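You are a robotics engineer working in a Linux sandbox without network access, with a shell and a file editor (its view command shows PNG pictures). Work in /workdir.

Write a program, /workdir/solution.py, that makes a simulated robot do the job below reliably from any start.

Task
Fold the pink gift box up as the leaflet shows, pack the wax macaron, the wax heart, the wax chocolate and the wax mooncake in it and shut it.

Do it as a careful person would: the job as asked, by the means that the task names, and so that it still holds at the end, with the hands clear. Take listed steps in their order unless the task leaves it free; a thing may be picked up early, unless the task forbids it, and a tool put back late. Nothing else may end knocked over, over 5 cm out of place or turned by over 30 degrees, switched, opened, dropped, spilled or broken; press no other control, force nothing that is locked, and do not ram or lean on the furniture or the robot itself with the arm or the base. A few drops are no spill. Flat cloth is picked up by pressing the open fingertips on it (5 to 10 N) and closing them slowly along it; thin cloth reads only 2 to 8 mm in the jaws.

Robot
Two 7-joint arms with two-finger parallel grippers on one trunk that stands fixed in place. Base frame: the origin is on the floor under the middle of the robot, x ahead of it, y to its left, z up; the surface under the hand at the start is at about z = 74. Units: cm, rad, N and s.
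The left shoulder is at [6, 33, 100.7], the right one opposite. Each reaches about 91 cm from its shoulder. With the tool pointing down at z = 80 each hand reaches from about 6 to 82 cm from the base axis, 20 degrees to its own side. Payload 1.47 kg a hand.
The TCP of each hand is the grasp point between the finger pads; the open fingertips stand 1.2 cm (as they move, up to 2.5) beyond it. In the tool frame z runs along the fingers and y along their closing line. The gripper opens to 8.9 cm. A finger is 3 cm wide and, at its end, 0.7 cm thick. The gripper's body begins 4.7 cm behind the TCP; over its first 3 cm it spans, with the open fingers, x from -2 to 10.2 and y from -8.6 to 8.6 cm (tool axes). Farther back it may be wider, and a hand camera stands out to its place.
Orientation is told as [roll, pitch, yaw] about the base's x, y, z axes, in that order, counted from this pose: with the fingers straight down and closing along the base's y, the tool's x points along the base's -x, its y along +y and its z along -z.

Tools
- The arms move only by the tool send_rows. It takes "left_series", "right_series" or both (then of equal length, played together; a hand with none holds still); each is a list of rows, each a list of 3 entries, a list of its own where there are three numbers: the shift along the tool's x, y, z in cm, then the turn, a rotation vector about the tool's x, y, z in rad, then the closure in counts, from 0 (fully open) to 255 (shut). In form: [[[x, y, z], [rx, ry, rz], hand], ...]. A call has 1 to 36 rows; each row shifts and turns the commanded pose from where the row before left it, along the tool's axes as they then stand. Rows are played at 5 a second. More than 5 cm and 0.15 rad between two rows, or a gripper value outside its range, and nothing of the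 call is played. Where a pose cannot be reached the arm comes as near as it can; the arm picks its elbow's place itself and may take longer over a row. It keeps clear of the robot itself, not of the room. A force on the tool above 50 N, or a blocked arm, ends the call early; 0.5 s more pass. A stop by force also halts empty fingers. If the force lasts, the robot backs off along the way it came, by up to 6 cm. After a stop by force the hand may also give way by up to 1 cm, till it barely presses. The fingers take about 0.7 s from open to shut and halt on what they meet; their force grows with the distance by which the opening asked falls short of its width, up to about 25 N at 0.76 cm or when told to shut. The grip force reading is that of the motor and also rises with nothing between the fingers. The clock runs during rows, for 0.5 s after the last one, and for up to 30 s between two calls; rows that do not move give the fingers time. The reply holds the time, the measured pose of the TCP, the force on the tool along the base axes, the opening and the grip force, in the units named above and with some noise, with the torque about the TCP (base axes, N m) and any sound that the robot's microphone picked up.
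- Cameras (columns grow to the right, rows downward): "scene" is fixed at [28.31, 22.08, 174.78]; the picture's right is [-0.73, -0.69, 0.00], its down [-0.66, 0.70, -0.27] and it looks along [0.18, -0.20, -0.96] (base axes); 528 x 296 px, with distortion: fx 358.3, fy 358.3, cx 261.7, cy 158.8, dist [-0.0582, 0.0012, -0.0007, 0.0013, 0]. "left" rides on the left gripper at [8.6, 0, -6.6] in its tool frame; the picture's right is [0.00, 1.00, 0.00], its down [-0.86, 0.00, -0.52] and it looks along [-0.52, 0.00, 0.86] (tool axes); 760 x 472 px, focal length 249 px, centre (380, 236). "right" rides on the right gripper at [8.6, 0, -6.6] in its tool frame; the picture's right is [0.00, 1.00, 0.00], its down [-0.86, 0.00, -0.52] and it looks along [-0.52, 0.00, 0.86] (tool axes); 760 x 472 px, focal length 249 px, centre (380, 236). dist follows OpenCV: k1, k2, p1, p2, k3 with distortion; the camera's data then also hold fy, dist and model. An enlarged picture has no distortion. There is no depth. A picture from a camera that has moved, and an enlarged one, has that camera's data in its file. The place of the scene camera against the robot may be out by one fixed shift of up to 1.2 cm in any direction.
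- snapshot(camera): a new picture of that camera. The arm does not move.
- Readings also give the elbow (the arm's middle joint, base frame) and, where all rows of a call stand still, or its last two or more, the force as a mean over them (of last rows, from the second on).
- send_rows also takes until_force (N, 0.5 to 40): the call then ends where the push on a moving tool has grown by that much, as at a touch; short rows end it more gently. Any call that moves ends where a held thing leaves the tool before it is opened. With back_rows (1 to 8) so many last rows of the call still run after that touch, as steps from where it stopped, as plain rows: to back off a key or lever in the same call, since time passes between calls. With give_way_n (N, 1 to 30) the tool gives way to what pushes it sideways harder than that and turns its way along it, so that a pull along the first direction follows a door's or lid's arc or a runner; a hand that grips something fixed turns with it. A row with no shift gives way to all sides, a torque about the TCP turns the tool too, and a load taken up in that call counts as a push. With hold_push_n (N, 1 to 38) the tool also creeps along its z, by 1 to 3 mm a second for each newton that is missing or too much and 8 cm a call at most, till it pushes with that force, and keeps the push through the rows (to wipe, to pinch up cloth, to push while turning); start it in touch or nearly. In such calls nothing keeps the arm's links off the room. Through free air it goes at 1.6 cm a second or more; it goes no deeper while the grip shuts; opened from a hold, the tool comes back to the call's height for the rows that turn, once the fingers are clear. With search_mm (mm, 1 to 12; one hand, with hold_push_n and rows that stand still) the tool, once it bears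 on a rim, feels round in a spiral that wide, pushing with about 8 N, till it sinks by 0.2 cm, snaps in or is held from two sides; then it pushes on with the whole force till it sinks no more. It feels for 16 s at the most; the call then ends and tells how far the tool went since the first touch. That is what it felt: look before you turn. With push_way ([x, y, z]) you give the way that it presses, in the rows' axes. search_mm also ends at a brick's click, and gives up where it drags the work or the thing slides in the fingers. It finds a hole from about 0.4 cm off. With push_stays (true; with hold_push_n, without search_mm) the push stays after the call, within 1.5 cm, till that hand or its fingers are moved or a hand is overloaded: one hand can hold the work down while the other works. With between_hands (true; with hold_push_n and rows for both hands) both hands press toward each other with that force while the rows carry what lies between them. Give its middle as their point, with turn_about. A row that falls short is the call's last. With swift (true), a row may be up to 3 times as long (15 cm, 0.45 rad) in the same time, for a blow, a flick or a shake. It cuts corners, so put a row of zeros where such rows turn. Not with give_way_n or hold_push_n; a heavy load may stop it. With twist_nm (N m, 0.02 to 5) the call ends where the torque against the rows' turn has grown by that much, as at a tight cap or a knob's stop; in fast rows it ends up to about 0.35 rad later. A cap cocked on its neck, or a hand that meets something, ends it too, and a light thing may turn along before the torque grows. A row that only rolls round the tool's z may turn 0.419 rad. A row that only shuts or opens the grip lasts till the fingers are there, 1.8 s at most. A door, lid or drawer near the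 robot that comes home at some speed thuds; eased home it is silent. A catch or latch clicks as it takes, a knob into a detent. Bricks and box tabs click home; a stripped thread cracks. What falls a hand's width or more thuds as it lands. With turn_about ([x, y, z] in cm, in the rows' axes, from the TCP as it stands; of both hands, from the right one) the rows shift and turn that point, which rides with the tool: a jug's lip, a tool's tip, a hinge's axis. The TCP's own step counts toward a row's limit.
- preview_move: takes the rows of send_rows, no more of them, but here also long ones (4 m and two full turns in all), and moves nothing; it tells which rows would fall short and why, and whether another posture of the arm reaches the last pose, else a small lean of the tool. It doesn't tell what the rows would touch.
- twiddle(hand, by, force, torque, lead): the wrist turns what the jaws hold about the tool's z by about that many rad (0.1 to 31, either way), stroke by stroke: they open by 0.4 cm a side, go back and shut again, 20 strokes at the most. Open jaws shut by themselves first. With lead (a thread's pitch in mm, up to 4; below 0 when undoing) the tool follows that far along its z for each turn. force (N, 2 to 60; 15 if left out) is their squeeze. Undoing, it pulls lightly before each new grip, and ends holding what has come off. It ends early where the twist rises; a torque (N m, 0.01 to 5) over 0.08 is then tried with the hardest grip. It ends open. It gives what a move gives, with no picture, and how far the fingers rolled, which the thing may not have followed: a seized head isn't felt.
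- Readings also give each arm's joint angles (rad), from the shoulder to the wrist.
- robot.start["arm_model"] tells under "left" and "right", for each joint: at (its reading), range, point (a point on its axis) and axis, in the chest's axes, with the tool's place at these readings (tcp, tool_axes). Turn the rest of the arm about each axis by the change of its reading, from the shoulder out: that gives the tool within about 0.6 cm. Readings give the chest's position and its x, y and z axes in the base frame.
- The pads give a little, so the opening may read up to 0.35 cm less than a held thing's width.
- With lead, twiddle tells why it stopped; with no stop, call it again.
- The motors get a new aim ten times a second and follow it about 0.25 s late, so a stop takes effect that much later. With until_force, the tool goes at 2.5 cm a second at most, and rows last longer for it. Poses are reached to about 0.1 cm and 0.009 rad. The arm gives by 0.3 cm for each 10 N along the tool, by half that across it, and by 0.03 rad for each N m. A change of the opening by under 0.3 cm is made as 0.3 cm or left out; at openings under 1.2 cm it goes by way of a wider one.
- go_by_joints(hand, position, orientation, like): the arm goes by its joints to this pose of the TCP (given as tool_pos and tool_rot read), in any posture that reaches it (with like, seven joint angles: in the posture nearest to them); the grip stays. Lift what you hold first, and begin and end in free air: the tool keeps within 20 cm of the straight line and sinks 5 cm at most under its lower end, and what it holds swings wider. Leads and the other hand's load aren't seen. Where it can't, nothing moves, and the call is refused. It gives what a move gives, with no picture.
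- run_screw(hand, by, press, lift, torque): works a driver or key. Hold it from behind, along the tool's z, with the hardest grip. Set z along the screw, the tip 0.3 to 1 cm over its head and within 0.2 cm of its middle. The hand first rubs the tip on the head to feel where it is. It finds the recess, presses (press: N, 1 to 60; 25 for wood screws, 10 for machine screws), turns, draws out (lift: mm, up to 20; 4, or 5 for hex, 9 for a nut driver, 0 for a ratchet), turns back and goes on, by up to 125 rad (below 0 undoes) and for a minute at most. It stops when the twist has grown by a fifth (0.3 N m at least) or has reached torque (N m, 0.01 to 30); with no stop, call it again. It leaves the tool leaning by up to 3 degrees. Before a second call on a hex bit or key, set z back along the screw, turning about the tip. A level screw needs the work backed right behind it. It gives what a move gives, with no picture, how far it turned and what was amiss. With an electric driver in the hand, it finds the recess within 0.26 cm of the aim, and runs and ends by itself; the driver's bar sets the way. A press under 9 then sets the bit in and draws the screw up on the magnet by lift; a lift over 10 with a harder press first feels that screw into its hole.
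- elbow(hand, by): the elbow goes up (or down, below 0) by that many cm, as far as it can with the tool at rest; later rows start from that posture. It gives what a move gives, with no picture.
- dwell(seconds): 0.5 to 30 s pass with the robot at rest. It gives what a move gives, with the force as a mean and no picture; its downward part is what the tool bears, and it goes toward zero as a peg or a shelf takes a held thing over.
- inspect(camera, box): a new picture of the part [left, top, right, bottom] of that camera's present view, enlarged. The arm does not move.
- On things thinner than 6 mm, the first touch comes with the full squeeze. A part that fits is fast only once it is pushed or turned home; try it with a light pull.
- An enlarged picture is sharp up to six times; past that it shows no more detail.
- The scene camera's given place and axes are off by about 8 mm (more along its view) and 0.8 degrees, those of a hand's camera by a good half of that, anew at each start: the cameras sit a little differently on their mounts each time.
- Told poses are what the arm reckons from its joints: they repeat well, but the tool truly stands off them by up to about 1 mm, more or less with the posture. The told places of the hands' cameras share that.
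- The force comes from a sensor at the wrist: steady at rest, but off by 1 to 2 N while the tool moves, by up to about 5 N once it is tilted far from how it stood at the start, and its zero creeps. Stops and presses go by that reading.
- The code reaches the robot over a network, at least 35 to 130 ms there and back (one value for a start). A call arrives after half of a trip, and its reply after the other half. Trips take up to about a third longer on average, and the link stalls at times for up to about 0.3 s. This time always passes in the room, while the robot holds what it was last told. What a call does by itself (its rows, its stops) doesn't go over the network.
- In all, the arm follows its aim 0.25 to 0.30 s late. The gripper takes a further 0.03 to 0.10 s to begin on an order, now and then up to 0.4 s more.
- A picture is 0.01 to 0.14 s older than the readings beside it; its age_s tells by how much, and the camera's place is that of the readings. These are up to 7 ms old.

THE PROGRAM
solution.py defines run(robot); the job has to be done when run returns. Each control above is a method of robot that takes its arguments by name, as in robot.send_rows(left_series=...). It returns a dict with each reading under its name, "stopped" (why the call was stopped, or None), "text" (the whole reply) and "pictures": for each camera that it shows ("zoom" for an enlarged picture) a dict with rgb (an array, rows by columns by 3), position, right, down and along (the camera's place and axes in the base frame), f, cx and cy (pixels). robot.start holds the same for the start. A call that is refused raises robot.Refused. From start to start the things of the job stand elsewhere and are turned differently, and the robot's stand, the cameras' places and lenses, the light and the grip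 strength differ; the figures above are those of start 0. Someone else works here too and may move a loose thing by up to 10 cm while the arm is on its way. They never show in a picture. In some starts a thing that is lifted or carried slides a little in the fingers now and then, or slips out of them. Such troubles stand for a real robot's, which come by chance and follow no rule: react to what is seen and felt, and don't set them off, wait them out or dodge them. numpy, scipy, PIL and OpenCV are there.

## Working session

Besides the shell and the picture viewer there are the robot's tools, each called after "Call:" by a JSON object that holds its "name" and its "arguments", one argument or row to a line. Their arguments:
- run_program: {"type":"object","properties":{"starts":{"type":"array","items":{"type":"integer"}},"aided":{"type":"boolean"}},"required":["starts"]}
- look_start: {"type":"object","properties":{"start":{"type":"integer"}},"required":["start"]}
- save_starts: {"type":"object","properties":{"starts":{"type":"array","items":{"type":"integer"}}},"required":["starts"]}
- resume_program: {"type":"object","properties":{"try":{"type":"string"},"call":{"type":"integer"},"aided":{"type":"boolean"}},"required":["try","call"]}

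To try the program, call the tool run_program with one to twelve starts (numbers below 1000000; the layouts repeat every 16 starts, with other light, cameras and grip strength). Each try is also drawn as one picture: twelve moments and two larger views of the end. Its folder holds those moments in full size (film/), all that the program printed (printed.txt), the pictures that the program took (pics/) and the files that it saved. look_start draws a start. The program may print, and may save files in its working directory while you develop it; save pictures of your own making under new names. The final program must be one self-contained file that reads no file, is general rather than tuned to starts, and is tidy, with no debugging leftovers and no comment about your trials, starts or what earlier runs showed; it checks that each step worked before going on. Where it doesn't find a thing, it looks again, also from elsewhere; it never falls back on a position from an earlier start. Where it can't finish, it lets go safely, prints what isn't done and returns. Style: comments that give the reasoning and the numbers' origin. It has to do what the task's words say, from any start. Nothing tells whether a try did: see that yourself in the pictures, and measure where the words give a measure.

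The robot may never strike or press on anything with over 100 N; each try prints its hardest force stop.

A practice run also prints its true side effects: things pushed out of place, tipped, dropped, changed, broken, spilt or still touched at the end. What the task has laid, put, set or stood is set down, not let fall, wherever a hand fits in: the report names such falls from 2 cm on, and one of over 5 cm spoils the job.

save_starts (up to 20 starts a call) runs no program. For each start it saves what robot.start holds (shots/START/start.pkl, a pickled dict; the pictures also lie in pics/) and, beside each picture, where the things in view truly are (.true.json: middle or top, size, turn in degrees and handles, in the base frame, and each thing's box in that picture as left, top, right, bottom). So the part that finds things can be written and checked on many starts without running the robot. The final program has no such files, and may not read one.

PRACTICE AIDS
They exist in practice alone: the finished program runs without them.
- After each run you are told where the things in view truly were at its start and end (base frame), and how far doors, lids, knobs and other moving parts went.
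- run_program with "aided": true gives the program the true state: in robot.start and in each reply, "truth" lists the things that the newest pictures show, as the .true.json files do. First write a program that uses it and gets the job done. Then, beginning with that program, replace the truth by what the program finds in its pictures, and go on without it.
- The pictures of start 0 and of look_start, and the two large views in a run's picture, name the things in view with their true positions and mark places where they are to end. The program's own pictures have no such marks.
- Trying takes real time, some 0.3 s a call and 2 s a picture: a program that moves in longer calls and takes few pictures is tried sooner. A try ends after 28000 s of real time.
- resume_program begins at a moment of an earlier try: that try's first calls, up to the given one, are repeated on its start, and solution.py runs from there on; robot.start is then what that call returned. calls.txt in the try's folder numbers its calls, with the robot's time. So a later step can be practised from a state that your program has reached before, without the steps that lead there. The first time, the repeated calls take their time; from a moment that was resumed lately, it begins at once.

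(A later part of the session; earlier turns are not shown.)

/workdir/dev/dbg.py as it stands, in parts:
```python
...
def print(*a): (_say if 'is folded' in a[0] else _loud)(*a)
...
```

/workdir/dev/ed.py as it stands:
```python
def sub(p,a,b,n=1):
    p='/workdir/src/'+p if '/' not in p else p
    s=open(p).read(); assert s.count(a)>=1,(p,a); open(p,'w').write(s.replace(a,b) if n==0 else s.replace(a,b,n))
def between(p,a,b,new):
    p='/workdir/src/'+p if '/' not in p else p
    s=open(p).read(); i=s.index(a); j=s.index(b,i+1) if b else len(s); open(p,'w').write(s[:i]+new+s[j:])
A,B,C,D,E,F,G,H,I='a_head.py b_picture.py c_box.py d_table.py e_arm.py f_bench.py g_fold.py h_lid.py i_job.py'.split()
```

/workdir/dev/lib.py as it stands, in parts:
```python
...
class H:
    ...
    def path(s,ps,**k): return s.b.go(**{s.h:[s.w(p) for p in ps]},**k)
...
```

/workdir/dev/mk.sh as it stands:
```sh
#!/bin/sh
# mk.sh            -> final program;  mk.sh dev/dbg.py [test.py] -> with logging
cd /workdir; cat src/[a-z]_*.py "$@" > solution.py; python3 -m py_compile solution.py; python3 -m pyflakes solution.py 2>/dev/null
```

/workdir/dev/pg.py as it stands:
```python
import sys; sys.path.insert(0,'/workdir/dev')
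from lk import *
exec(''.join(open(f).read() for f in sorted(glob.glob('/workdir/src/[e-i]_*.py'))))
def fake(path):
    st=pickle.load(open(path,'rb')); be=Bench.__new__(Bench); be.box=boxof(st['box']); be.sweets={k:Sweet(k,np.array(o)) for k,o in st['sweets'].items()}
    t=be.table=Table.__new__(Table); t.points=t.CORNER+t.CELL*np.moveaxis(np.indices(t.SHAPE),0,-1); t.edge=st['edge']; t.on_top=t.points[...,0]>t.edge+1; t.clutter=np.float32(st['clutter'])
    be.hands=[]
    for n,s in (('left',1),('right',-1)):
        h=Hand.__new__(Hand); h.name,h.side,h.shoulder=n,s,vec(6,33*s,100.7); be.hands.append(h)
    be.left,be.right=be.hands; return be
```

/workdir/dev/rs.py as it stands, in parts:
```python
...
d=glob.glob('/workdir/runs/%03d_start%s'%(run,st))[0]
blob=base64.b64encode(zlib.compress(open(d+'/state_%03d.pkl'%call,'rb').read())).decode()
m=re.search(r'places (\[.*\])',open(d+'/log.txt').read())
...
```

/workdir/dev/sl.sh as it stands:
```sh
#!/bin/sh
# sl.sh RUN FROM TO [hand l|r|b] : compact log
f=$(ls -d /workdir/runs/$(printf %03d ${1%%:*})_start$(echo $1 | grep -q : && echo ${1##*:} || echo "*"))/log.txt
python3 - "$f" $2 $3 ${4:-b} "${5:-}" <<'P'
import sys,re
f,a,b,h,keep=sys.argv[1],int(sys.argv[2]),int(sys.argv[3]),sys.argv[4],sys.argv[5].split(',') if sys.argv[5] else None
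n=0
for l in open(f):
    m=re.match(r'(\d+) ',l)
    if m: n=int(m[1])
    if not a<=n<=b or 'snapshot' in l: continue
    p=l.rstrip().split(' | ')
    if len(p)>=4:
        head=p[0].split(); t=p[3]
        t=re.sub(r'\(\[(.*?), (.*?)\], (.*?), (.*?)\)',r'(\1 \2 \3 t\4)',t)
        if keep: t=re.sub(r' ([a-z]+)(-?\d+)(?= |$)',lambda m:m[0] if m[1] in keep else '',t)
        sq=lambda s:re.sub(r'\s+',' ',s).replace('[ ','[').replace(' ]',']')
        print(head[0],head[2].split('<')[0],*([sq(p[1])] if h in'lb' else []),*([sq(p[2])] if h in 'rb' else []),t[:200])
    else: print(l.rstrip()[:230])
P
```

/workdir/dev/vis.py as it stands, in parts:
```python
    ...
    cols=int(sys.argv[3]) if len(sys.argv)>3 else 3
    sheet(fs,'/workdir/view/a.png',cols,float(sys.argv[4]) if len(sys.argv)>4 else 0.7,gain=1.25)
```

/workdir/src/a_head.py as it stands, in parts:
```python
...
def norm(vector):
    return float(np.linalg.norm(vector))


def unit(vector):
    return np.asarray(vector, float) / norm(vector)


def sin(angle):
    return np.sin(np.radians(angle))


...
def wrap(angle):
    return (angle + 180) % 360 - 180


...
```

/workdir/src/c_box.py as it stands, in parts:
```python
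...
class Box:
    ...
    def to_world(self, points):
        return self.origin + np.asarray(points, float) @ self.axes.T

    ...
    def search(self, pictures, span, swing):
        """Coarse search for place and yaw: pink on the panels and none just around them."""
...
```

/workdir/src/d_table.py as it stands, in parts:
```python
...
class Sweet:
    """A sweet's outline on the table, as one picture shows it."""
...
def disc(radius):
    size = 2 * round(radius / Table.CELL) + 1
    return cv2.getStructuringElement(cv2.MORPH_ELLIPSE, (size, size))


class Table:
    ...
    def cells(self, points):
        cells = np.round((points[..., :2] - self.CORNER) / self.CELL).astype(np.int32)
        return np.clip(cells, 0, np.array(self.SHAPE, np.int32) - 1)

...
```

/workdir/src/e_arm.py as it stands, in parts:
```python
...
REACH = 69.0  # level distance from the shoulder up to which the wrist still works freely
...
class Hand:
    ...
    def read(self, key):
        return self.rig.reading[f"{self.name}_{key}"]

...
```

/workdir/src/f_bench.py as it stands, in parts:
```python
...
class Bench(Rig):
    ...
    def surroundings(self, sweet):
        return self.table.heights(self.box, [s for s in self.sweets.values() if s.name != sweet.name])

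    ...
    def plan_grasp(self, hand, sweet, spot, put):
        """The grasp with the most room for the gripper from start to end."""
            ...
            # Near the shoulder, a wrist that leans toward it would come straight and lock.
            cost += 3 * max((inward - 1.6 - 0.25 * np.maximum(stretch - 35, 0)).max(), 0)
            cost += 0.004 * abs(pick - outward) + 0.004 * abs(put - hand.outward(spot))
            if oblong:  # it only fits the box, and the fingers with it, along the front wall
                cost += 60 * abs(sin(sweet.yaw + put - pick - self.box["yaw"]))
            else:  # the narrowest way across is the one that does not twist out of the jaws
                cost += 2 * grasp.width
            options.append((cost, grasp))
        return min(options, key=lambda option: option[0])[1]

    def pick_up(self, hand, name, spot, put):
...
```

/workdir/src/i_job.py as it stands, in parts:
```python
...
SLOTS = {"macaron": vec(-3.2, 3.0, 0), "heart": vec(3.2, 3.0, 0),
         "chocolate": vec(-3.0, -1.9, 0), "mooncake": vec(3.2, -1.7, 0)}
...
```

```bash
cd /workdir; sh dev/sl.sh 83:4 538 572 r bw,lid,fla,fw,nw,fs,ns,fbe,nbe | cut -c1-180; grep '^##' runs/083_start4/log.txt | tail -12 | cut -c1-200; sh dev/sl.sh 83:4 600 640 r bw,lid,fla,fw,nw,fs,ns,fbe,nbe | cut -c1-180 | grep -v bear_d
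```

```text
538 rise:700 r [10.37 30.65 23.56] F[-1.8 0.9 0.5] w0.00 (52.3 0.6 180.0 t0) fw89 bw41 ns89 nbe89 fs89 fbe89
539 carry:1205 r [10.39 30.65 23.57] F[-1.7 0.9 0.7] w0.00 (52.3 0.6 180.0 t0) bw41 fla38 ns89 nw97 nbe89 fw96 fbe89
look 540 carry:1206<pack:1688 s0.95 [52.4   0.67 -0.05] err [ 0.1   0.07 -0.05]
carried mac[55.8 -2.2][ 0.2 -0.2] hea[48.7 -2.2][-0.4 -0.3] cho[55.4  2.6][ 0.1 -0.1] moo[49.1  2.3][-0.  -0.1]
541 rise:700 r [10.34 30.74 23.57] F[-1.7 1. 0.6] w0.00 (52.3 0.6 180.0 t0) bw41 fla38 ns89 nw97 nbe89 fw96 fbe89
542 swing:706 r [10.35 30.73 23.57] F[-1.6 0.8 0.7] w0.00 (52.3 0.6 180.0 t0) fw89 bw41 ns89 nbe89 fs89 fbe89
543 swing:706 r [0.03 17.08 22.01] F[-1.8 0.9 0.4] w0.00 (52.3 0.6 180.0 t0) fw89 fla38 ns89 fs89 fw96
look 545 stand_by:956 s0.86 [52.43  0.7  -0.12] err [ 0.13  0.1  -0.12]
546 swing:706 r [0.03 17.17 21.99] F[-1.8 1. 0.5] w0.00 (52.3 0.6 180.0 t0) fw89 fla38 ns89 fs89 fw96
547 press:721 r [0.03 17.18 21.99] F[-1.7 1. 0.5] w0.00 (52.3 0.6 180.0 t0) fw89 fla38 ns89 nbe89 fs89 fbe89
548 press:723 r [0.03 17.17 21.99] F[-1.7 1. 0.6] w0.00 (52.4 0.6 180.0 t0) fw89 fla38 ns89 nbe89 fs89 fbe89
549 bear_down:732 r [0.05 17.17 22.01] F[-1.6 1. 0.5] w0.00 (52.4 0.6 180.0 t0) fw89 fla38 ns89 nbe89 fs89 fbe89
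550 bear_down:732 r [0.05 17.17 22.01] F[-1.6 1. 0.6] w0.00 (52.4 0.6 180.0 t0) fw89 fla38 ns89 nbe89 fs89 fbe89
551 bear_down:732 r [0.06 17.18 22.01] F[-1.7 1. 0.5] w0.00 (52.4 0.6 180.0 t0) fw89 fla38 ns89 nbe89 fs89 fbe89
552 bear_down:732 r [0.05 17.17 22.] F[-1.6 1. 0.5] w0.00 (52.4 0.6 180.0 t0) fw89 fla38 ns89 nbe89 fs89 fbe89
553 bear_down:732 r [0.06 17.17 22.01] F[-1.7 1. 0.6] w0.00 (52.4 0.6 180.0 t0) fw89 fla38 ns89 nbe89 fs89 fbe89
554 swing:706 r [-0.98 27.97 17.99] F[-0.6 0.7 0.2] w0.00 (52.4 0.6 180.0 t0) fw89 fla38 ns89 nbe89 fs89 fbe89
555 shut_lid:1592 r [-0.98 1.38 8.63] F[-0.7 1.2 1.7] w0.00 (52.4 0.6 180.0 t0) fw89 bw91 lid46 fla38 nw97 fw96
556 shut_lid:1598 r [-1.05 2.85 6.81] F[-0.8 1.1 2.3] w4.46 (52.4 0.6 180.0 t0) fw89 bw91 lid50 fla38 fw96 fbe90
557 shut_lid:1601 r [-1.05 2.88 6.77] F[-0.2 1.6 2.1] w4.46 (52.4 0.6 180.0 t0) fw89 bw91 lid50 fla38 nw97 nbe90 fw96 fbe90
558 shut_lid:1602 r [-1.06 1.91 5.74] F[-1.1 2.2 2.5] w4.46 (52.4 1.1 180.0 t0) fw89 bw91 lid65 fla38 nbe90 fs89 fw96 fbe90
559 step:1611 r [-1.03 2.42 5.56] F[-0.8 1.7 1.8] w4.46 (52.4 1.9 180.0 t0) fw89 bw91 lid62 fla38 nbe90 fw96 fbe90
560 step:1611 r [-1.06 2.41 5.71] F[0.5 3.4 4.] w4.49 (52.4 1.9 180.0 t0) fw89 bw89 lid61 fla45 nbe89 fw96 fbe89
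561 step:1611 r [-1.09 2.42 5.69] F[0.4 3.3 4.2] w4.49 (52.4 1.9 180.0 t0) fw89 bw86 lid65 fla54 nbe89 fw96 fbe89
562 step:1611 r [-1.1 2.3 5.64] F[0.5 3.2 5.2] w4.55 (52.4 1.9 -180.0 t0) fw89 bw83 lid70 fla58 nbe89 fw96 fbe89
563 step:1611 r [-1.15 2.33 5.66] F[0.9 3.1 6.2] w4.59 (52.5 1.8 -180.0 t0) fw89 bw82 lid70 fla68 nbe89 fbe89
564 step:1611 r [-1.14 2.37 5.72] F[0.8 3. 8.] w4.65 (52.5 1.8 -179.0 t0) fw89 bw82 lid68 fla77 nbe89 fbe89
565 step:1611 r [-1.16 2.34 5.81] F[1.9 3.7 9.8] w4.65 (52.5 1.8 -179.0 t0) fw89 bw81 lid68 fla85 nbe89 fbe89
566 step:1611 r [-1.17 2.38 5.84] F[2.5 3.7 12.7] w4.69 (52.5 1.7 -179.0 t0) fw89 bw81 lid67 fla93 nbe89 fbe89
567 step:1611 r [-1.23 2.32 5.75] F[2.1 4. 15.2] w4.72 (52.5 1.7 -179.0 t0) fw89 bw81 lid68 fla89 nbe89 fbe89
568 step:1611 r [-1.25 2.3 5.71] F[3.6 4.5 18.7] w4.75 (52.6 1.7 -179.0 t0) fw89 bw81 lid68 fla89 nbe89 fbe89
569 step:1611 r [-1.33 2.26 5.61] F[3.7 4.4 20.4] w4.85 (52.6 1.7 -179.0 t0) fw89 bw82 lid69 fla89 nbe89 fbe89
570 step:1611 r [-1.37 2.21 5.53] F[3.4 3.8 23.5] w4.92 (52.6 1.7 -179.0 t0) fw89 bw82 lid69 fla89 nbe89 fbe89
571 step:1611 r [-1.47 2.27 5.24] F[0.8 3.6 21.7] w4.92 (52.6 1.7 -179.0 t0) fw89 bw82 lid69 fla86 nbe89 fbe89
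572 step:1611 r [-1.32 2.55 4.36] F[-0.1 2.4 3.] w4.59 (52.6 1.7 -179.0 t0) fw89 bw80 lid66 fla72 nbe89 fbe89 stopped in row 1 (right hand): the held thing left the tool; the comma
##   ! 572 step:1611<shut_lid:1623 stopped in row 1 (right hand): the held thing left the tool; the commanded pose is now the measured one
## seek 494 heart
## plan 495 left heart [66.8 17.1] -> [49.1 -2. ] pick -24 put 89 lean 0
## plan 510 left chocolate [47.7 12.4] -> [55.3  2.7] pick 92 put 89 lean 0
## plan 525 left mooncake [48.7 19.7] -> [49.2  2.6] pick 92 put 90 lean 12
##   ! 572 step:1611<shut_lid:1623 stopped in row 1 (right hand): the held thing left the tool; the commanded pose is now the measured one
##   ! 578 shut_lid:1624 stopped in row 2 (right hand): the held thing left the tool; the commanded pose is now the measured one
## Trying again, since the box is not to be made out
## look 596 stand_by:956 s0.84 [52.47  4.92  0.19] err [0.07 0.02 0.19] bw52/51 lid37/38 fla49/48
##   ! 633 step:1611<shut_lid:1627 stopped in row 1 (right hand): the held thing left the tool; the commanded pose is now the measured one
## look 658 stand_by:956 s0.76 [52.06  5.78  1.82] err [0.16 0.08 0.82] bw84/87 lid95/93 fla83/84
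## The box is folded, packed and shut.
## end calls 662 clock 1108.9 real 1005
606 rise:700 r [0.09 15.69 21.94] F[-1.8 1.1 0.6] w0.00 (52.4 4.9 -180.0 t0) fw89 fla48 ns89 nbe89 fs89 fbe89
607 swing:706 r [-1.01 27.95 18.04] F[-0.8 0.7 -0.] w0.00 (52.4 4.9 -180.0 t0) fw89 bw51 ns89 nbe89 fs89 fbe89
608 shut_lid:1592 r [-1.03 1.34 8.56] F[-0.6 1.3 0.7] w0.00 (52.4 4.9 -180.0 t0) fw89 bw81 lid59 fla48 nw95 fw94
609 shut_lid:1598 r [-1. 2.8 6.68] F[-1.1 0.9 1.6] w4.49 (52.4 4.9 -180.0 t0) fw89 bw83 lid63 fla48 fw94 fbe89
610 shut_lid:1601 r [-1. 2.84 6.67] F[-0.9 1.1 1.1] w4.46 (52.4 4.9 -180.0 t0) fw89 bw83 lid63 fla48 nw95 nbe89 fw94 fbe89
611 shut_lid:1602 r [-1.08 1.86 5.65] F[-1.5 1.7 2.2] w4.49 (52.5 5.4 -180.0 t0) fw89 bw91 lid66 fla48 nbe90 fs89 fw94 fbe90
612 step:1611 r [-1.05 2.31 5.62] F[-1.1 0.6 2.1] w4.49 (52.5 5.5 -180.0 t0) fw89 bw91 lid66 fla48 nbe90 fw94 fbe90
613 step:1611 r [-1.05 2.42 5.56] F[-0.9 0.6 2.] w4.49 (52.5 5.5 -180.0 t0) fw89 bw90 lid67 fla48 nbe90 fw94 fbe90
614 step:1611 r [-1.05 2.51 5.61] F[-0.7 1.2 1.7] w4.46 (52.5 5.5 -180.0 t0) fw89 bw90 lid67 fla50 nbe90 fw94 fbe90
615 step:1611 r [-1.06 2.39 5.67] F[-0.8 3.2 1.7] w4.46 (52.5 5.5 -180.0 t0) fw89 bw90 lid67 fla63 nbe90 fw94 fbe90
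616 step:1611 r [-1.06 2.38 5.69] F[-0.1 3.6 2.7] w4.49 (52.5 5.5 -180.0 t0) fw89 bw90 lid66 fla74 nbe90 fbe90
617 step:1611 r [-1.17 2.34 5.77] F[-0.5 3.5 4.4] w4.46 (52.5 5.7 -179.0 t0) fw89 bw89 lid66 fla86 nbe89 fbe89
618 step:1611 r [-1.17 2.28 5.85] F[0.6 4.2 7.5] w4.52 (52.5 5.7 -179.0 t0) fw89 bw88 lid66 fla94 nbe89 fbe89
619 step:1611 r [-1.14 2.42 5.55] F[-1.3 3.6 6.3] w4.49 (52.5 5.7 -179.0 t0) fw89 bw86 lid71 fla104 nbe89 fbe89
620 step:1611 r [-1.17 2.29 5.38] F[-0.5 3.6 5.4] w4.46 (52.5 5.7 -179.0 t0) fw89 bw88 lid72 fla108 nbe89 fbe89
621 step:1611 r [-1.17 2.25 5.35] F[-0.8 3.3 5.2] w4.46 (52.5 5.7 -179.0 t0) fw89 bw88 lid72 fla107 nbe89 fbe89
622 step:1611 r [-1.14 2.38 5.32] F[-0.5 3.8 5.6] w4.46 (52.5 5.7 -179.0 t0) fw89 bw87 lid73 fla104 nbe89 fbe89
623 step:1611 r [-1.15 2.33 5.31] F[-0.3 4. 6.4] w4.49 (52.5 5.7 -179.0 t0) fw89 bw88 lid73 fla105 nbe89 fbe89
624 step:1611 r [-1.13 2.21 5.15] F[-0.6 3.1 5.8] w4.49 (52.5 5.7 -179.0 t0) fw89 bw88 lid74 fla107 nbe89 fbe89
625 step:1611 r [-1.13 2.19 5.12] F[-0.7 3.2 5.6] w4.49 (52.5 5.7 -179.0 t0) fw89 bw89 lid75 fla107 nbe89 fbe89
626 step:1611 r [-1.16 2.23 5.02] F[-0.7 2.8 5.9] w4.49 (52.5 5.7 -179.0 t0) fw89 bw88 lid77 fla105 nbe89 fbe89
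627 step:1611 r [-1.16 2.22 4.94] F[-0.3 3.7 6.7] w4.49 (52.5 5.7 -179.0 t0) fw89 bw88 lid78 fla106 nbe89 fbe89
628 step:1611 r [-1.18 2.17 4.83] F[0.4 4.1 7.6] w4.52 (52.5 5.7 -179.0 t0) fw89 bw88 lid80 fla104 nbe89 fbe89
629 step:1611 r [-1.16 2.2 4.77] F[0.7 4.5 8.4] w4.52 (52.5 5.7 -179.0 t0) fw89 bw87 lid81 fla104 nbe89 fbe89
630 shut_lid:1624 r [-1.15 2.17 4.56] F[-0.7 2.9 4.7] w4.52 (52.5 5.7 -179.0 t0) fw89 bw87 lid85 fla91 nbe89 fw94 fbe89
631 step:1611 r [-1.15 2.16 4.53] F[-1.1 2.3 4.4] w4.52 (52.5 5.7 -179.0 t0) fw89 bw87 lid86 fla91 nbe89 fw94 fbe89
632 step:1611 r [-1.16 2.14 4.3] F[-1. 2.4 4.3] w4.52 (52.5 5.8 -179.0 t0) fw89 bw86 lid89 fla89 nbe89 fw94 fbe89
633 step:1611 r [-1.09 2.06 4.08] F[-1. 1.3 1.] w4.49 (52.5 5.8 -179.0 t0) fw89 bw87 lid93 fla86 nbe89 fw94 fbe89 stopped in row 1 (right hand): the held thing left the tool; the c
##   ! 633 step:1611<shut_lid:1627 stopped in row 1 (right hand): the held thing left the tool; the commanded pose is now the measured one
634 step:1611 r [-1.06 2.13 4.04] F[-1. -0.6 3.9] w4.49 (52.5 5.8 -179.0 t0) fw89 bw87 lid93 fla86 nbe89 fw94 fbe89
635 step:1611 r [-1.06 2.18 4.02] F[-1.4 -0.8 4.3] w4.52 (52.5 5.8 -179.0 t0) fw89 bw87 lid93 fla86 nbe89 fw94 fbe89
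636 step:1611 r [-1.05 2.21 4.01] F[-1.3 -0.6 4.3] w4.49 (52.5 5.8 -179.0 t0) fw89 bw87 lid93 fla86 nbe89 fw94 fbe89
637 shut_lid:1628 r [-0.99 3.88 6.64] F[-0.7 0.9 -0.1] w4.39 (52.4 5.5 -179.0 t0) fw89 bw87 lid93 fla86 nbe89 fbe89
638 rise:700 r [-1.03 3.87 11.9] F[-0.7 1. -0.1] w4.39 (52.4 5.5 -179.0 t0) fw89 bw87 lid93 fla86 nbe89 fbe89
639 rise:700 r [-1.01 3.88 19.95] F[-0.8 0.9 -0.1] w4.39 (52.4 5.5 -179.0 t0) fw89 lid93 fla86 ns89 nw95 fw94
640 swing:706 r [10.52 33.24 23.66] F[-2.5 1.1 1.2] w4.39 (52.4 5.5 -179.0 t0) fw89 lid93 fla86 ns89 nw95 fw94
```

```bash
cd /workdir; sh dev/sl.sh 83:4 478 497 l none | cut -c1-180; sh dev/sl.sh 83:12 436 450 l none | cut -c1-180; python3 - <<'E'
import glob,re
for f in sorted(glob.glob('runs/0[678]*/log.txt')):
    fz=[float(m[1].split()[2]) for l in open(f) if ' step:' in l and (m:=re.search(r'\| r \[.*?\] F\[(.*?)\]',l))]
    if fz: print(f[5:16],max(fz),end='; ')
E
```

```text
478 pick_up:1142 l [-23.38 -26.88 3.47] F[0.3 -0.1 -0.6] w5.51 (52.3 0.7 180.0 t0)
479 pick_up:1143 l [-23.46 -26.87 0.94] F[0.2 -0.3 -0.1] w5.51 (52.3 0.7 180.0 t0)
480 grip:649 l [-23.51 -26.87 0.7] F[0.2 -0.3 -0.1] w3.73 (52.3 0.7 180.0 t0)
481 bring:1155 l [-12.75 -14.98 1.9] F[0. -0.5 -0.2] w0.00 (52.3 0.7 180.0 t0) stopped in row 22 (left hand): the held thing left the tool; the commanded pose is now the measured o
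##   ! 481 bring:1155<put_down:1169 stopped in row 22 (left hand): the held thing left the tool; the commanded pose is now the measured one
482 grip:649 l [-12.74 -14.93 1.98] F[0.2 -0.3 -0.1] w4.55 (52.3 0.7 180.0 t0)
483 rise:700 l [-12.7 -15.01 8.88] F[0.3 -0.5 -0.8] w4.55 (52.3 0.7 180.0 t0)
484 carry:1205 l [1.58 3.02 13.] F[-0.2 -0.1 -0.2] w0.00 (52.3 0.7 180.0 t0)
look 485 carry:1206<pack:1688 s0.95 [52.28  0.71 -0.03] err [-0.02  0.01 -0.03]
486 rise:700 l [1.53 2.99 19.93] F[0.1 -0.2 -0.7] w0.00 (52.3 0.7 180.0 t0)
487 swing:706 l [6.72 -18.3 21.63] F[0.1 -0.1 -0.3] w0.00 (52.3 0.7 180.0 t0)
488 swing:706 l [6.72 -18.28 21.63] F[0.1 -0.3 -0.2] w0.00 (52.3 0.7 180.0 t0)
491 swing:706 l [-1.75 -23.32 23.55] F[0.1 -0.2 -0.1] w0.00 (52.3 0.7 180.0 t0)
492 swing:706 l [-1.73 -23.28 23.55] F[0.1 0. -0.4] w0.00 (52.3 0.7 180.0 t0)
## seek 494 heart
495 swing:706 l [-1.72 -23.29 23.55] F[0.1 -0.3 -0.3] w0.00 (52.3 0.7 180.0 t0)
## plan 495 left heart [66.8 17.1] -> [49.1 -2. ] pick -24 put 89 lean 0
496 swing:706 l [-14.38 -16.16 12.3] F[0. -0.2 -0.5] w0.00 (52.3 0.7 180.0 t0)
497 swing:710 l [-14.37 -16.14 12.55] F[0.1 -0.3 -0.3] w5.31 (52.3 0.7 180.0 t0)
436 carry:1205 l [1.68 2.87 13.01] F[-0.2 0.1 0.2] w0.00 (52.2 -1.0 -175.0 t0)
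look 437 carry:1206<pack:1688 s0.95 [52.12 -1.01  4.85] err [-0.08 -0.01 -0.15]
carried mac[55.7 -3.5][ 0.1 -0.3] hea[48.8 -4.3][-0.5 -0.3] cho[57.5 12.6][ 0.  -0.1] moo[47.  12.4][-0.1 -0. ]
## plan 437 left chocolate [57.5 12.6] -> [54.9  1.2] pick -78 put 94 lean 34
438 swing:706 l [-6.64 -13.05 13.14] F[0.3 -0.6 -0.1] w0.00 (52.2 -1.0 -175.0 t0)
439 swing:710 l [-6.62 -13.3 13.53] F[0.2 -0.7 -0.] w6.51 (52.2 -1.0 -175.0 t0)
441 pick_up:1142 l [-6.48 -13.35 6.47] F[0.3 -1. 0.2] w6.51 (52.2 -1.0 -175.0 t0)
443 pick_up:1142 l [-6.59 -13.35 4.15] F[0. -1.2 -0.2] w6.51 (52.2 -1.0 -175.0 t0)
444 pick_up:1143 l [-6.47 -13.34 1.54] F[0.1 -0.9 0.1] w6.51 (52.2 -1.0 -175.0 t0)
445 grip:649 l [-6.48 -13.1 1.16] F[0.2 -0.9 0.1] w4.81 (52.2 -1.0 -175.0 t0)
446 bring:1155 l [-2.97 -2.05 6.6] F[-0.5 -1.4 -0.5] w4.81 (52.4 -1.7 -180.0 t0)
look 447 bring:1157<put_down:1169 s0.93 [52.37 -1.91  0.59] err [-0.03 -0.21  0.59]
448 bring:1155 l [-5.32 -14.47 2.31] F[0.2 -0.8 0.] w4.81 (52.4 -1.7 -180.0 t0)
449 bring:1162 l [-5.34 -14.37 1.39] F[0.3 -0.6 0.4] w4.81 (52.4 -1.7 -180.0 t0)
450 grip:649 l [-5.23 -14.58 1.61] F[0.3 -0.9 -0.] w5.59 (52.4 -1.7 -180.0 t0)
## Trying again, since the chocolate's place is not as it was
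068_start2/ 18.7; 069_start1/ 11.5; 069_start2/ 11.7; 075_start0/ 12.6; 075_start3/ 10.1; 075_start5/ 9.7; 075_start8/ 9.7; 075_start9/ 10.4; 083_start10 11.3; 083_start11 10.2; 083_start12 11.8; 083_start13 12.3; 083_start15 10.5; 083_start4/ 23.5; 083_start7/ 9.8; 
```

```bash
cd /workdir; ls runs/083_start12/state_*; cat > dev/pg2.py <<'E'
from pg import *
import inspect
src=open('/workdir/src/f_bench.py').read()
be=fake(sys.argv[1]); name=sys.argv[2]
src=src.replace("        return min(options, key=lambda option: option[0])[1]\n","        return options\n")
ns=dict(globals()); exec(src,ns); 
slot=SLOTS[name]; sw=be.sweets[name]; print(sw.centre,sw.yaw,be.box['x'],be.box['y'],be.box['yaw'])
opts=ns['Bench'].plan_grasp(be,be.left,sw,be.box.to_world(slot)[:2],wrap(be.box['yaw']-90))
for c,g in sorted(opts,key=lambda o:o[0])[:10]: print('%.1f pick %d lean %d'%(c,g.pick,np.degrees(np.arcsin(g.leant[0,2]))))
h=be.surroundings(sw); im=cv2.applyColorMap(np.uint8(np.clip(h*20,0,255)),cv2.COLORMAP_JET); c=be.table.cells(sw.centre); cv2.circle(im,(int(c[1]),int(c[0])),5,(255,255,255),1)
cv2.imwrite('/workdir/view/a.png',cv2.resize(im[::-1,::-1],None,fx=3,fy=3,interpolation=0))
E
cd dev; python3 pg2.py $(ls /workdir/runs/083_start12/state_40*) chocolate
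```

```text
runs/083_start12/state_014.pkl
runs/083_start12/state_026.pkl
runs/083_start12/state_028.pkl
runs/083_start12/state_032.pkl
runs/083_start12/state_036.pkl
runs/083_start12/state_112.pkl
runs/083_start12/state_159.pkl
runs/083_start12/state_204.pkl
runs/083_start12/state_276.pkl
runs/083_start12/state_299.pkl
runs/083_start12/state_321.pkl
runs/083_start12/state_346.pkl
runs/083_start12/state_405.pkl
runs/083_start12/state_458.pkl
runs/083_start12/state_472.pkl
runs/083_start12/state_508.pkl
runs/083_start12/state_568.pkl
[57.38 12.68] 12.97835636138916 52.05229348507993 -0.8723629880977797 184.74862572162831
15.1 pick -77 lean 34
28.6 pick 102 lean -24
33.8 pick 102 lean -12
38.2 pick 102 lean -34
38.8 pick 102 lean 0
47.8 pick -77 lean 24
51.6 pick 102 lean 12
58.4 pick 102 lean 24
66.7 pick 12 lean 34
68.9 pick 102 lean 34
```

View /workdir/view/a.png

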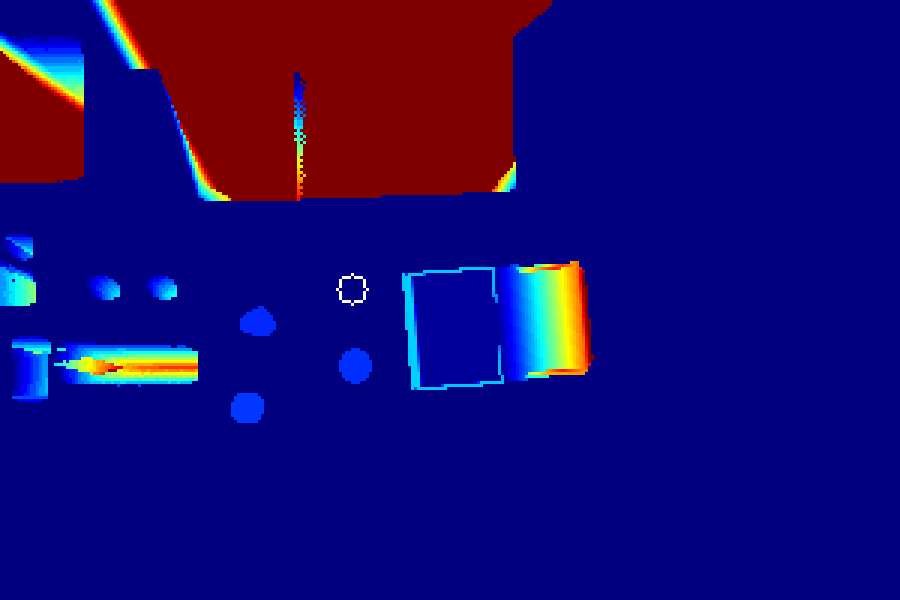

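```bash
cd /workdir/dev; python3 - <<'E'
s=open('pg2.py').read()
s=s.replace("ns=dict","""src=src.replace("            stretch = abs(flat","            grasp.c0=cost; grasp.hit=[(i,j,round(float(x),1)) for (i,j),x in np.ndenumerate(table.read(layers[0][0], np.dstack([flat.real, flat.imag]))-over) if x>0]; grasp.tips=tips\\n            stretch = abs(flat")
ns=dict""").replace("np.degrees(np.arcsin(g.leant[0,2]))))","np.degrees(np.arcsin(g.leant[0,2]))),'%.1f'%g.c0,g.hit[:12])\nprint(g.tips.round(1))")
open('pg2.py','w').write(s)
E
python3 pg2.py $(ls /workdir/runs/083_start12/state_40*) chocolate
```

```text
[57.38 12.68] 12.97835636138916 52.05229348507993 -0.8723629880977797 184.74862572162831
15.1 pick -77 lean 34 1.1 []
28.6 pick 102 lean -24 25.6 [(3, 15, 17.4), (3, 17, 18.6), (4, 15, 13.2), (4, 17, 14.4)]
33.8 pick 102 lean -12 31.8 [(3, 15, 17.6), (3, 17, 18.2), (4, 15, 13.4), (4, 17, 14.0), (4, 51, 2.8)]
38.2 pick 102 lean -34 34.4 [(0, 38, 0.3), (0, 39, 0.3), (0, 40, 0.3), (3, 15, 17.5), (3, 17, 19.2), (4, 15, 13.2), (4, 17, 14.9)]
38.8 pick 102 lean 0 37.7 [(3, 15, 18.1), (3, 17, 18.1), (4, 15, 13.9), (4, 17, 13.9), (4, 51, 2.8), (5, 15, 13.9)]
47.8 pick -77 lean 24 43.4 [(3, 38, 11.8), (3, 39, 11.8), (3, 40, 11.8), (4, 38, 7.6), (4, 39, 7.6), (4, 40, 7.6), (4, 41, 7.6)]
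51.6 pick 102 lean 12 49.5 [(3, 15, 18.2), (3, 17, 17.6), (3, 51, 7.1), (4, 15, 14.0), (4, 17, 13.4), (4, 23, 13.4), (4, 51, 2.8), (5, 15, 14.0)]
58.4 pick 102 lean 24 55.5 [(3, 15, 18.6), (3, 17, 17.4), (3, 51, 7.9), (4, 15, 14.4), (4, 17, 13.2), (4, 23, 13.9), (4, 51, 3.7), (5, 15, 14.4), (5, 17, 13.2)]
66.7 pick 12 lean 34 0.0 []
68.9 pick 102 lean 34 55.5 [(3, 15, 19.2), (3, 17, 17.5), (3, 51, 9.2), (4, 15, 14.9), (4, 17, 13.2), (4, 23, 14.6), (4, 51, 4.9), (5, 15, 14.9), (5, 17, 13.2)]
[[57.4 12.7  0. ]
 [57.4 12.7  1.2]
 [60.9  9.9  1.2]
 [63.3  7.4  1.2]
 [63.9  5.3  5.5]
 [62.5  3.6  5.5]
 [59.2  2.3  5.5]
 [54.9  1.3  5.5]
 [54.9  1.3  0.3]]
```

```bash
cd /workdir; python3 - <<'E'
import sys; sys.path.insert(0,'/workdir/dev')
from ed import *
between(F,'''        beneath = cv2.dilate(heights, disc(4.0))''','''        return min(routes''','''        # The sweet and the fingers span 4 cm from the path; the knuckles, 4.5 cm higher, span 8.5.
        beneath, beside = cv2.dilate(heights, disc(4.0)), cv2.dilate(heights, disc(8.5)) - 4.5
        across = unit((end - start)[::-1] * [1, -1] + 1e-6)
        routes = []
        for bulge in (0, -4, 4, -8, 8, -12, 12):
            length = np.hypot(norm(end - start), 2.2 * bulge)
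            shares = np.linspace(0, 1, max(3, int(length / 1.5)))[:, None]
            places = start + shares * (end - start) + bulge * np.sin(np.pi * shares) * across
            lifts = np.pad(self.table.read(beneath, places), 1, "edge")
            lifts = np.max([lifts[:-2], lifts[1:-1], lifts[2:]], 0) + 1.2
            cost = 0.05 * length * lifts.mean() + 5 * max(lifts.max() - 5.7, 0)
            cost += 0.1 * length * np.clip(self.table.read(beside, places) - lifts, 0, 3).mean()
            cost += 20 * (1 - self.table.read(self.table.on_top, places - [1.5, 0]).mean())
            cost += 3 * max(max(map(hand.stretch, places)) - REACH, 0)
            routes.append((cost, places, lifts))
''')
E
cd dev; python3 pg2.py $(ls /workdir/runs/083_start12/state_40*) chocolate | cut -c1-150
cat > pg3.py <<'E'
# all packing plans of a run, offline
from pg import *
src=open('/workdir/src/f_bench.py').read().replace("        return min(options, key=lambda option: option[0])[1]\n","        return min(options, key=lambda option: option[0])+(places,lifts)\n")
ns=dict(globals()); exec(src,ns)
for d in sorted(sum([glob.glob('/workdir/runs/%s_start*'%a) for a in sys.argv[1:]],[])):
    L=open(d+'/log.txt').read(); m=re.search(r'## look (\d+) .*fla\d+',L)
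    if not m: continue
    be=fake(d+'/state_%03d.pkl'%int(m[1])); out=[]
    for name,slot in SLOTS.items():
        sw=be.sweets[name]; spot=be.box.to_world(slot)[:2]
        c,g,pl,li=ns['Bench'].plan_grasp(be,be.left,sw,spot,wrap(be.box['yaw']-90))
        out.append('%s c%.1f p%d l%d len%.0f/%.0f z%.1f'%(name[:3],c,g.pick,np.degrees(np.arcsin(g.leant[0,2])),np.linalg.norm(np.diff(pl,axis=0),axis=1).sum(),norm(spot-sw.centre),li.max()))
        be.sweets[name]=Sweet(name,sw.outline-sw.centre+spot)
    print(d[-11:],' | '.join(out))
E
python3 pg3.py 083 075 069
```

```text
[57.38 12.68] 12.97835636138916 52.05229348507993 -0.8723629880977797 184.74862572162831
2.3 pick 102 lean 0 1.2 []
3.2 pick 102 lean 12 1.2 []
3.2 pick 102 lean -12 1.2 []
3.3 pick -77 lean 0 1.2 []
4.1 pick 102 lean 24 1.1 []
4.1 pick 102 lean -24 1.1 []
4.3 pick -77 lean 12 1.2 []
4.6 pick -77 lean -12 1.5 []
4.8 pick 102 lean 34 1.0 []
8.3 pick -77 lean 24 1.1 []
[[57.4 12.7  0. ]
 [57.4 12.7  1.2]
 [57.  10.8  5.5]
 [56.5  8.9  5.5]
 [56.1  7.   5.5]
 [55.7  5.1  5.5]
 [55.3  3.2  5.5]
 [54.9  1.3  5.5]
 [54.9  1.3  0.3]]
/069_start1 mac c11.3 p95 l0 len33/28 z5.5 | hea c8.9 p96 l0 len27/27 z5.5 | cho c2.3 p97 l0 len13/13 z5.5 | moo c10.7 p86 l12 len23/15 z5.5
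/069_start2 mac c10.9 p76 l0 len24/24 z5.4 | hea c11.9 p133 l-12 len27/27 z5.4 | cho c2.2 p92 l0 len12/12 z5.4 | moo c11.2 p88 l-12 len16/13 z5.4
/075_start0 mac c10.9 p89 l0 len27/27 z5.5 | hea c8.8 p82 l0 len44/43 z5.5 | cho c2.1 p86 l0 len12/12 z5.5 | moo c10.5 p50 l0 len10/10 z5.5
/075_start3 mac c11.1 p93 l0 len18/18 z5.5 | hea c10.7 p62 l0 len28/22 z5.5 | cho c2.8 p89 l0 len15/13 z5.5 | moo c10.6 p22 l0 len16/16 z5.5
/075_start5 mac c11.1 p51 l0 len36/32 z5.3 | hea c10.8 p32 l0 len23/23 z5.4 | cho c2.2 p86 l0 len13/13 z5.4 | moo c9.9 p100 l12 len11/11 z5.4
/075_start6 mac c11.1 p90 l0 len37/27 z5.3 | hea c9.4 p25 l0 len41/37 z5.4 | cho c2.2 p86 l0 len10/10 z5.4 | moo c11.2 p93 l-12 len10/10 z5.4
/075_start8 mac c11.0 p90 l0 len32/27 z5.4 | hea c9.7 p5 l0 len40/36 z5.4 | cho c2.2 p87 l0 len10/10 z5.4 | moo c10.6 p103 l0 len10/10 z5.4
/075_start9 mac c11.2 p82 l0 len25/24 z5.4 | hea c10.6 p18 l0 len26/26 z5.4 | cho c2.1 p86 l0 len11/11 z5.4 | moo c10.4 p92 l0 len10/10 z5.4
083_start10 mac c11.1 p87 l0 len24/24 z5.5 | hea c9.2 p31 l0 len23/21 z5.5 | cho c2.2 p96 l0 len19/17 z5.5 | moo c10.6 p107 l12 len12/12 z5.5
083_start11 mac c10.9 p90 l0 len32/32 z5.5 | hea c10.8 p22 l0 len33/32 z5.5 | cho c2.2 p96 l0 len12/12 z5.5 | moo c11.2 p108 l12 len24/16 z5.5
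083_start12 mac c10.5 p90 l0 len33/33 z5.5 | hea c9.4 p80 l0 len30/30 z5.5 | cho c2.3 p102 l0 len12/12 z5.5 | moo c10.8 p103 l12 len12/12 z5.5
083_start13 mac c11.0 p96 l0 len36/31 z5.5 | hea c9.8 p91 l0 len39/30 z5.5 | cho c2.2 p89 l0 len10/10 z5.5 | moo c11.6 p101 l12 len11/11 z5.5
083_start15 mac c11.0 p92 l0 len32/31 z5.5 | hea c10.4 p88 l0 len27/27 z5.5 | cho c2.1 p87 l0 len11/11 z5.5 | moo c10.3 p93 l0 len11/11 z5.5
/083_start4 mac c11.1 p113 l0 len32/20 z5.3 | hea c11.5 p115 l-12 len41/40 z5.5 | cho c2.2 p92 l0 len13/13 z5.5 | moo c10.3 p92 l0 len17/17 z5.5
/083_start6 mac c11.1 p90 l0 len37/27 z5.3 | hea c10.0 p25 l0 len41/38 z5.5 | cho c2.2 p86 l0 len11/11 z5.5 | moo c10.9 p93 l-24 len11/11 z5.5
/083_start7 mac c11.1 p26 l0 len35/24 z5.4 | hea c10.7 p85 l0 len34/34 z5.4 | cho c2.1 p89 l0 len13/13 z5.4 | moo c10.2 p20 l0 len15/15 z5.4
```

```bash
cd /workdir; sh dev/mk.sh dev/dbg.py
```

```text
(no output)
```

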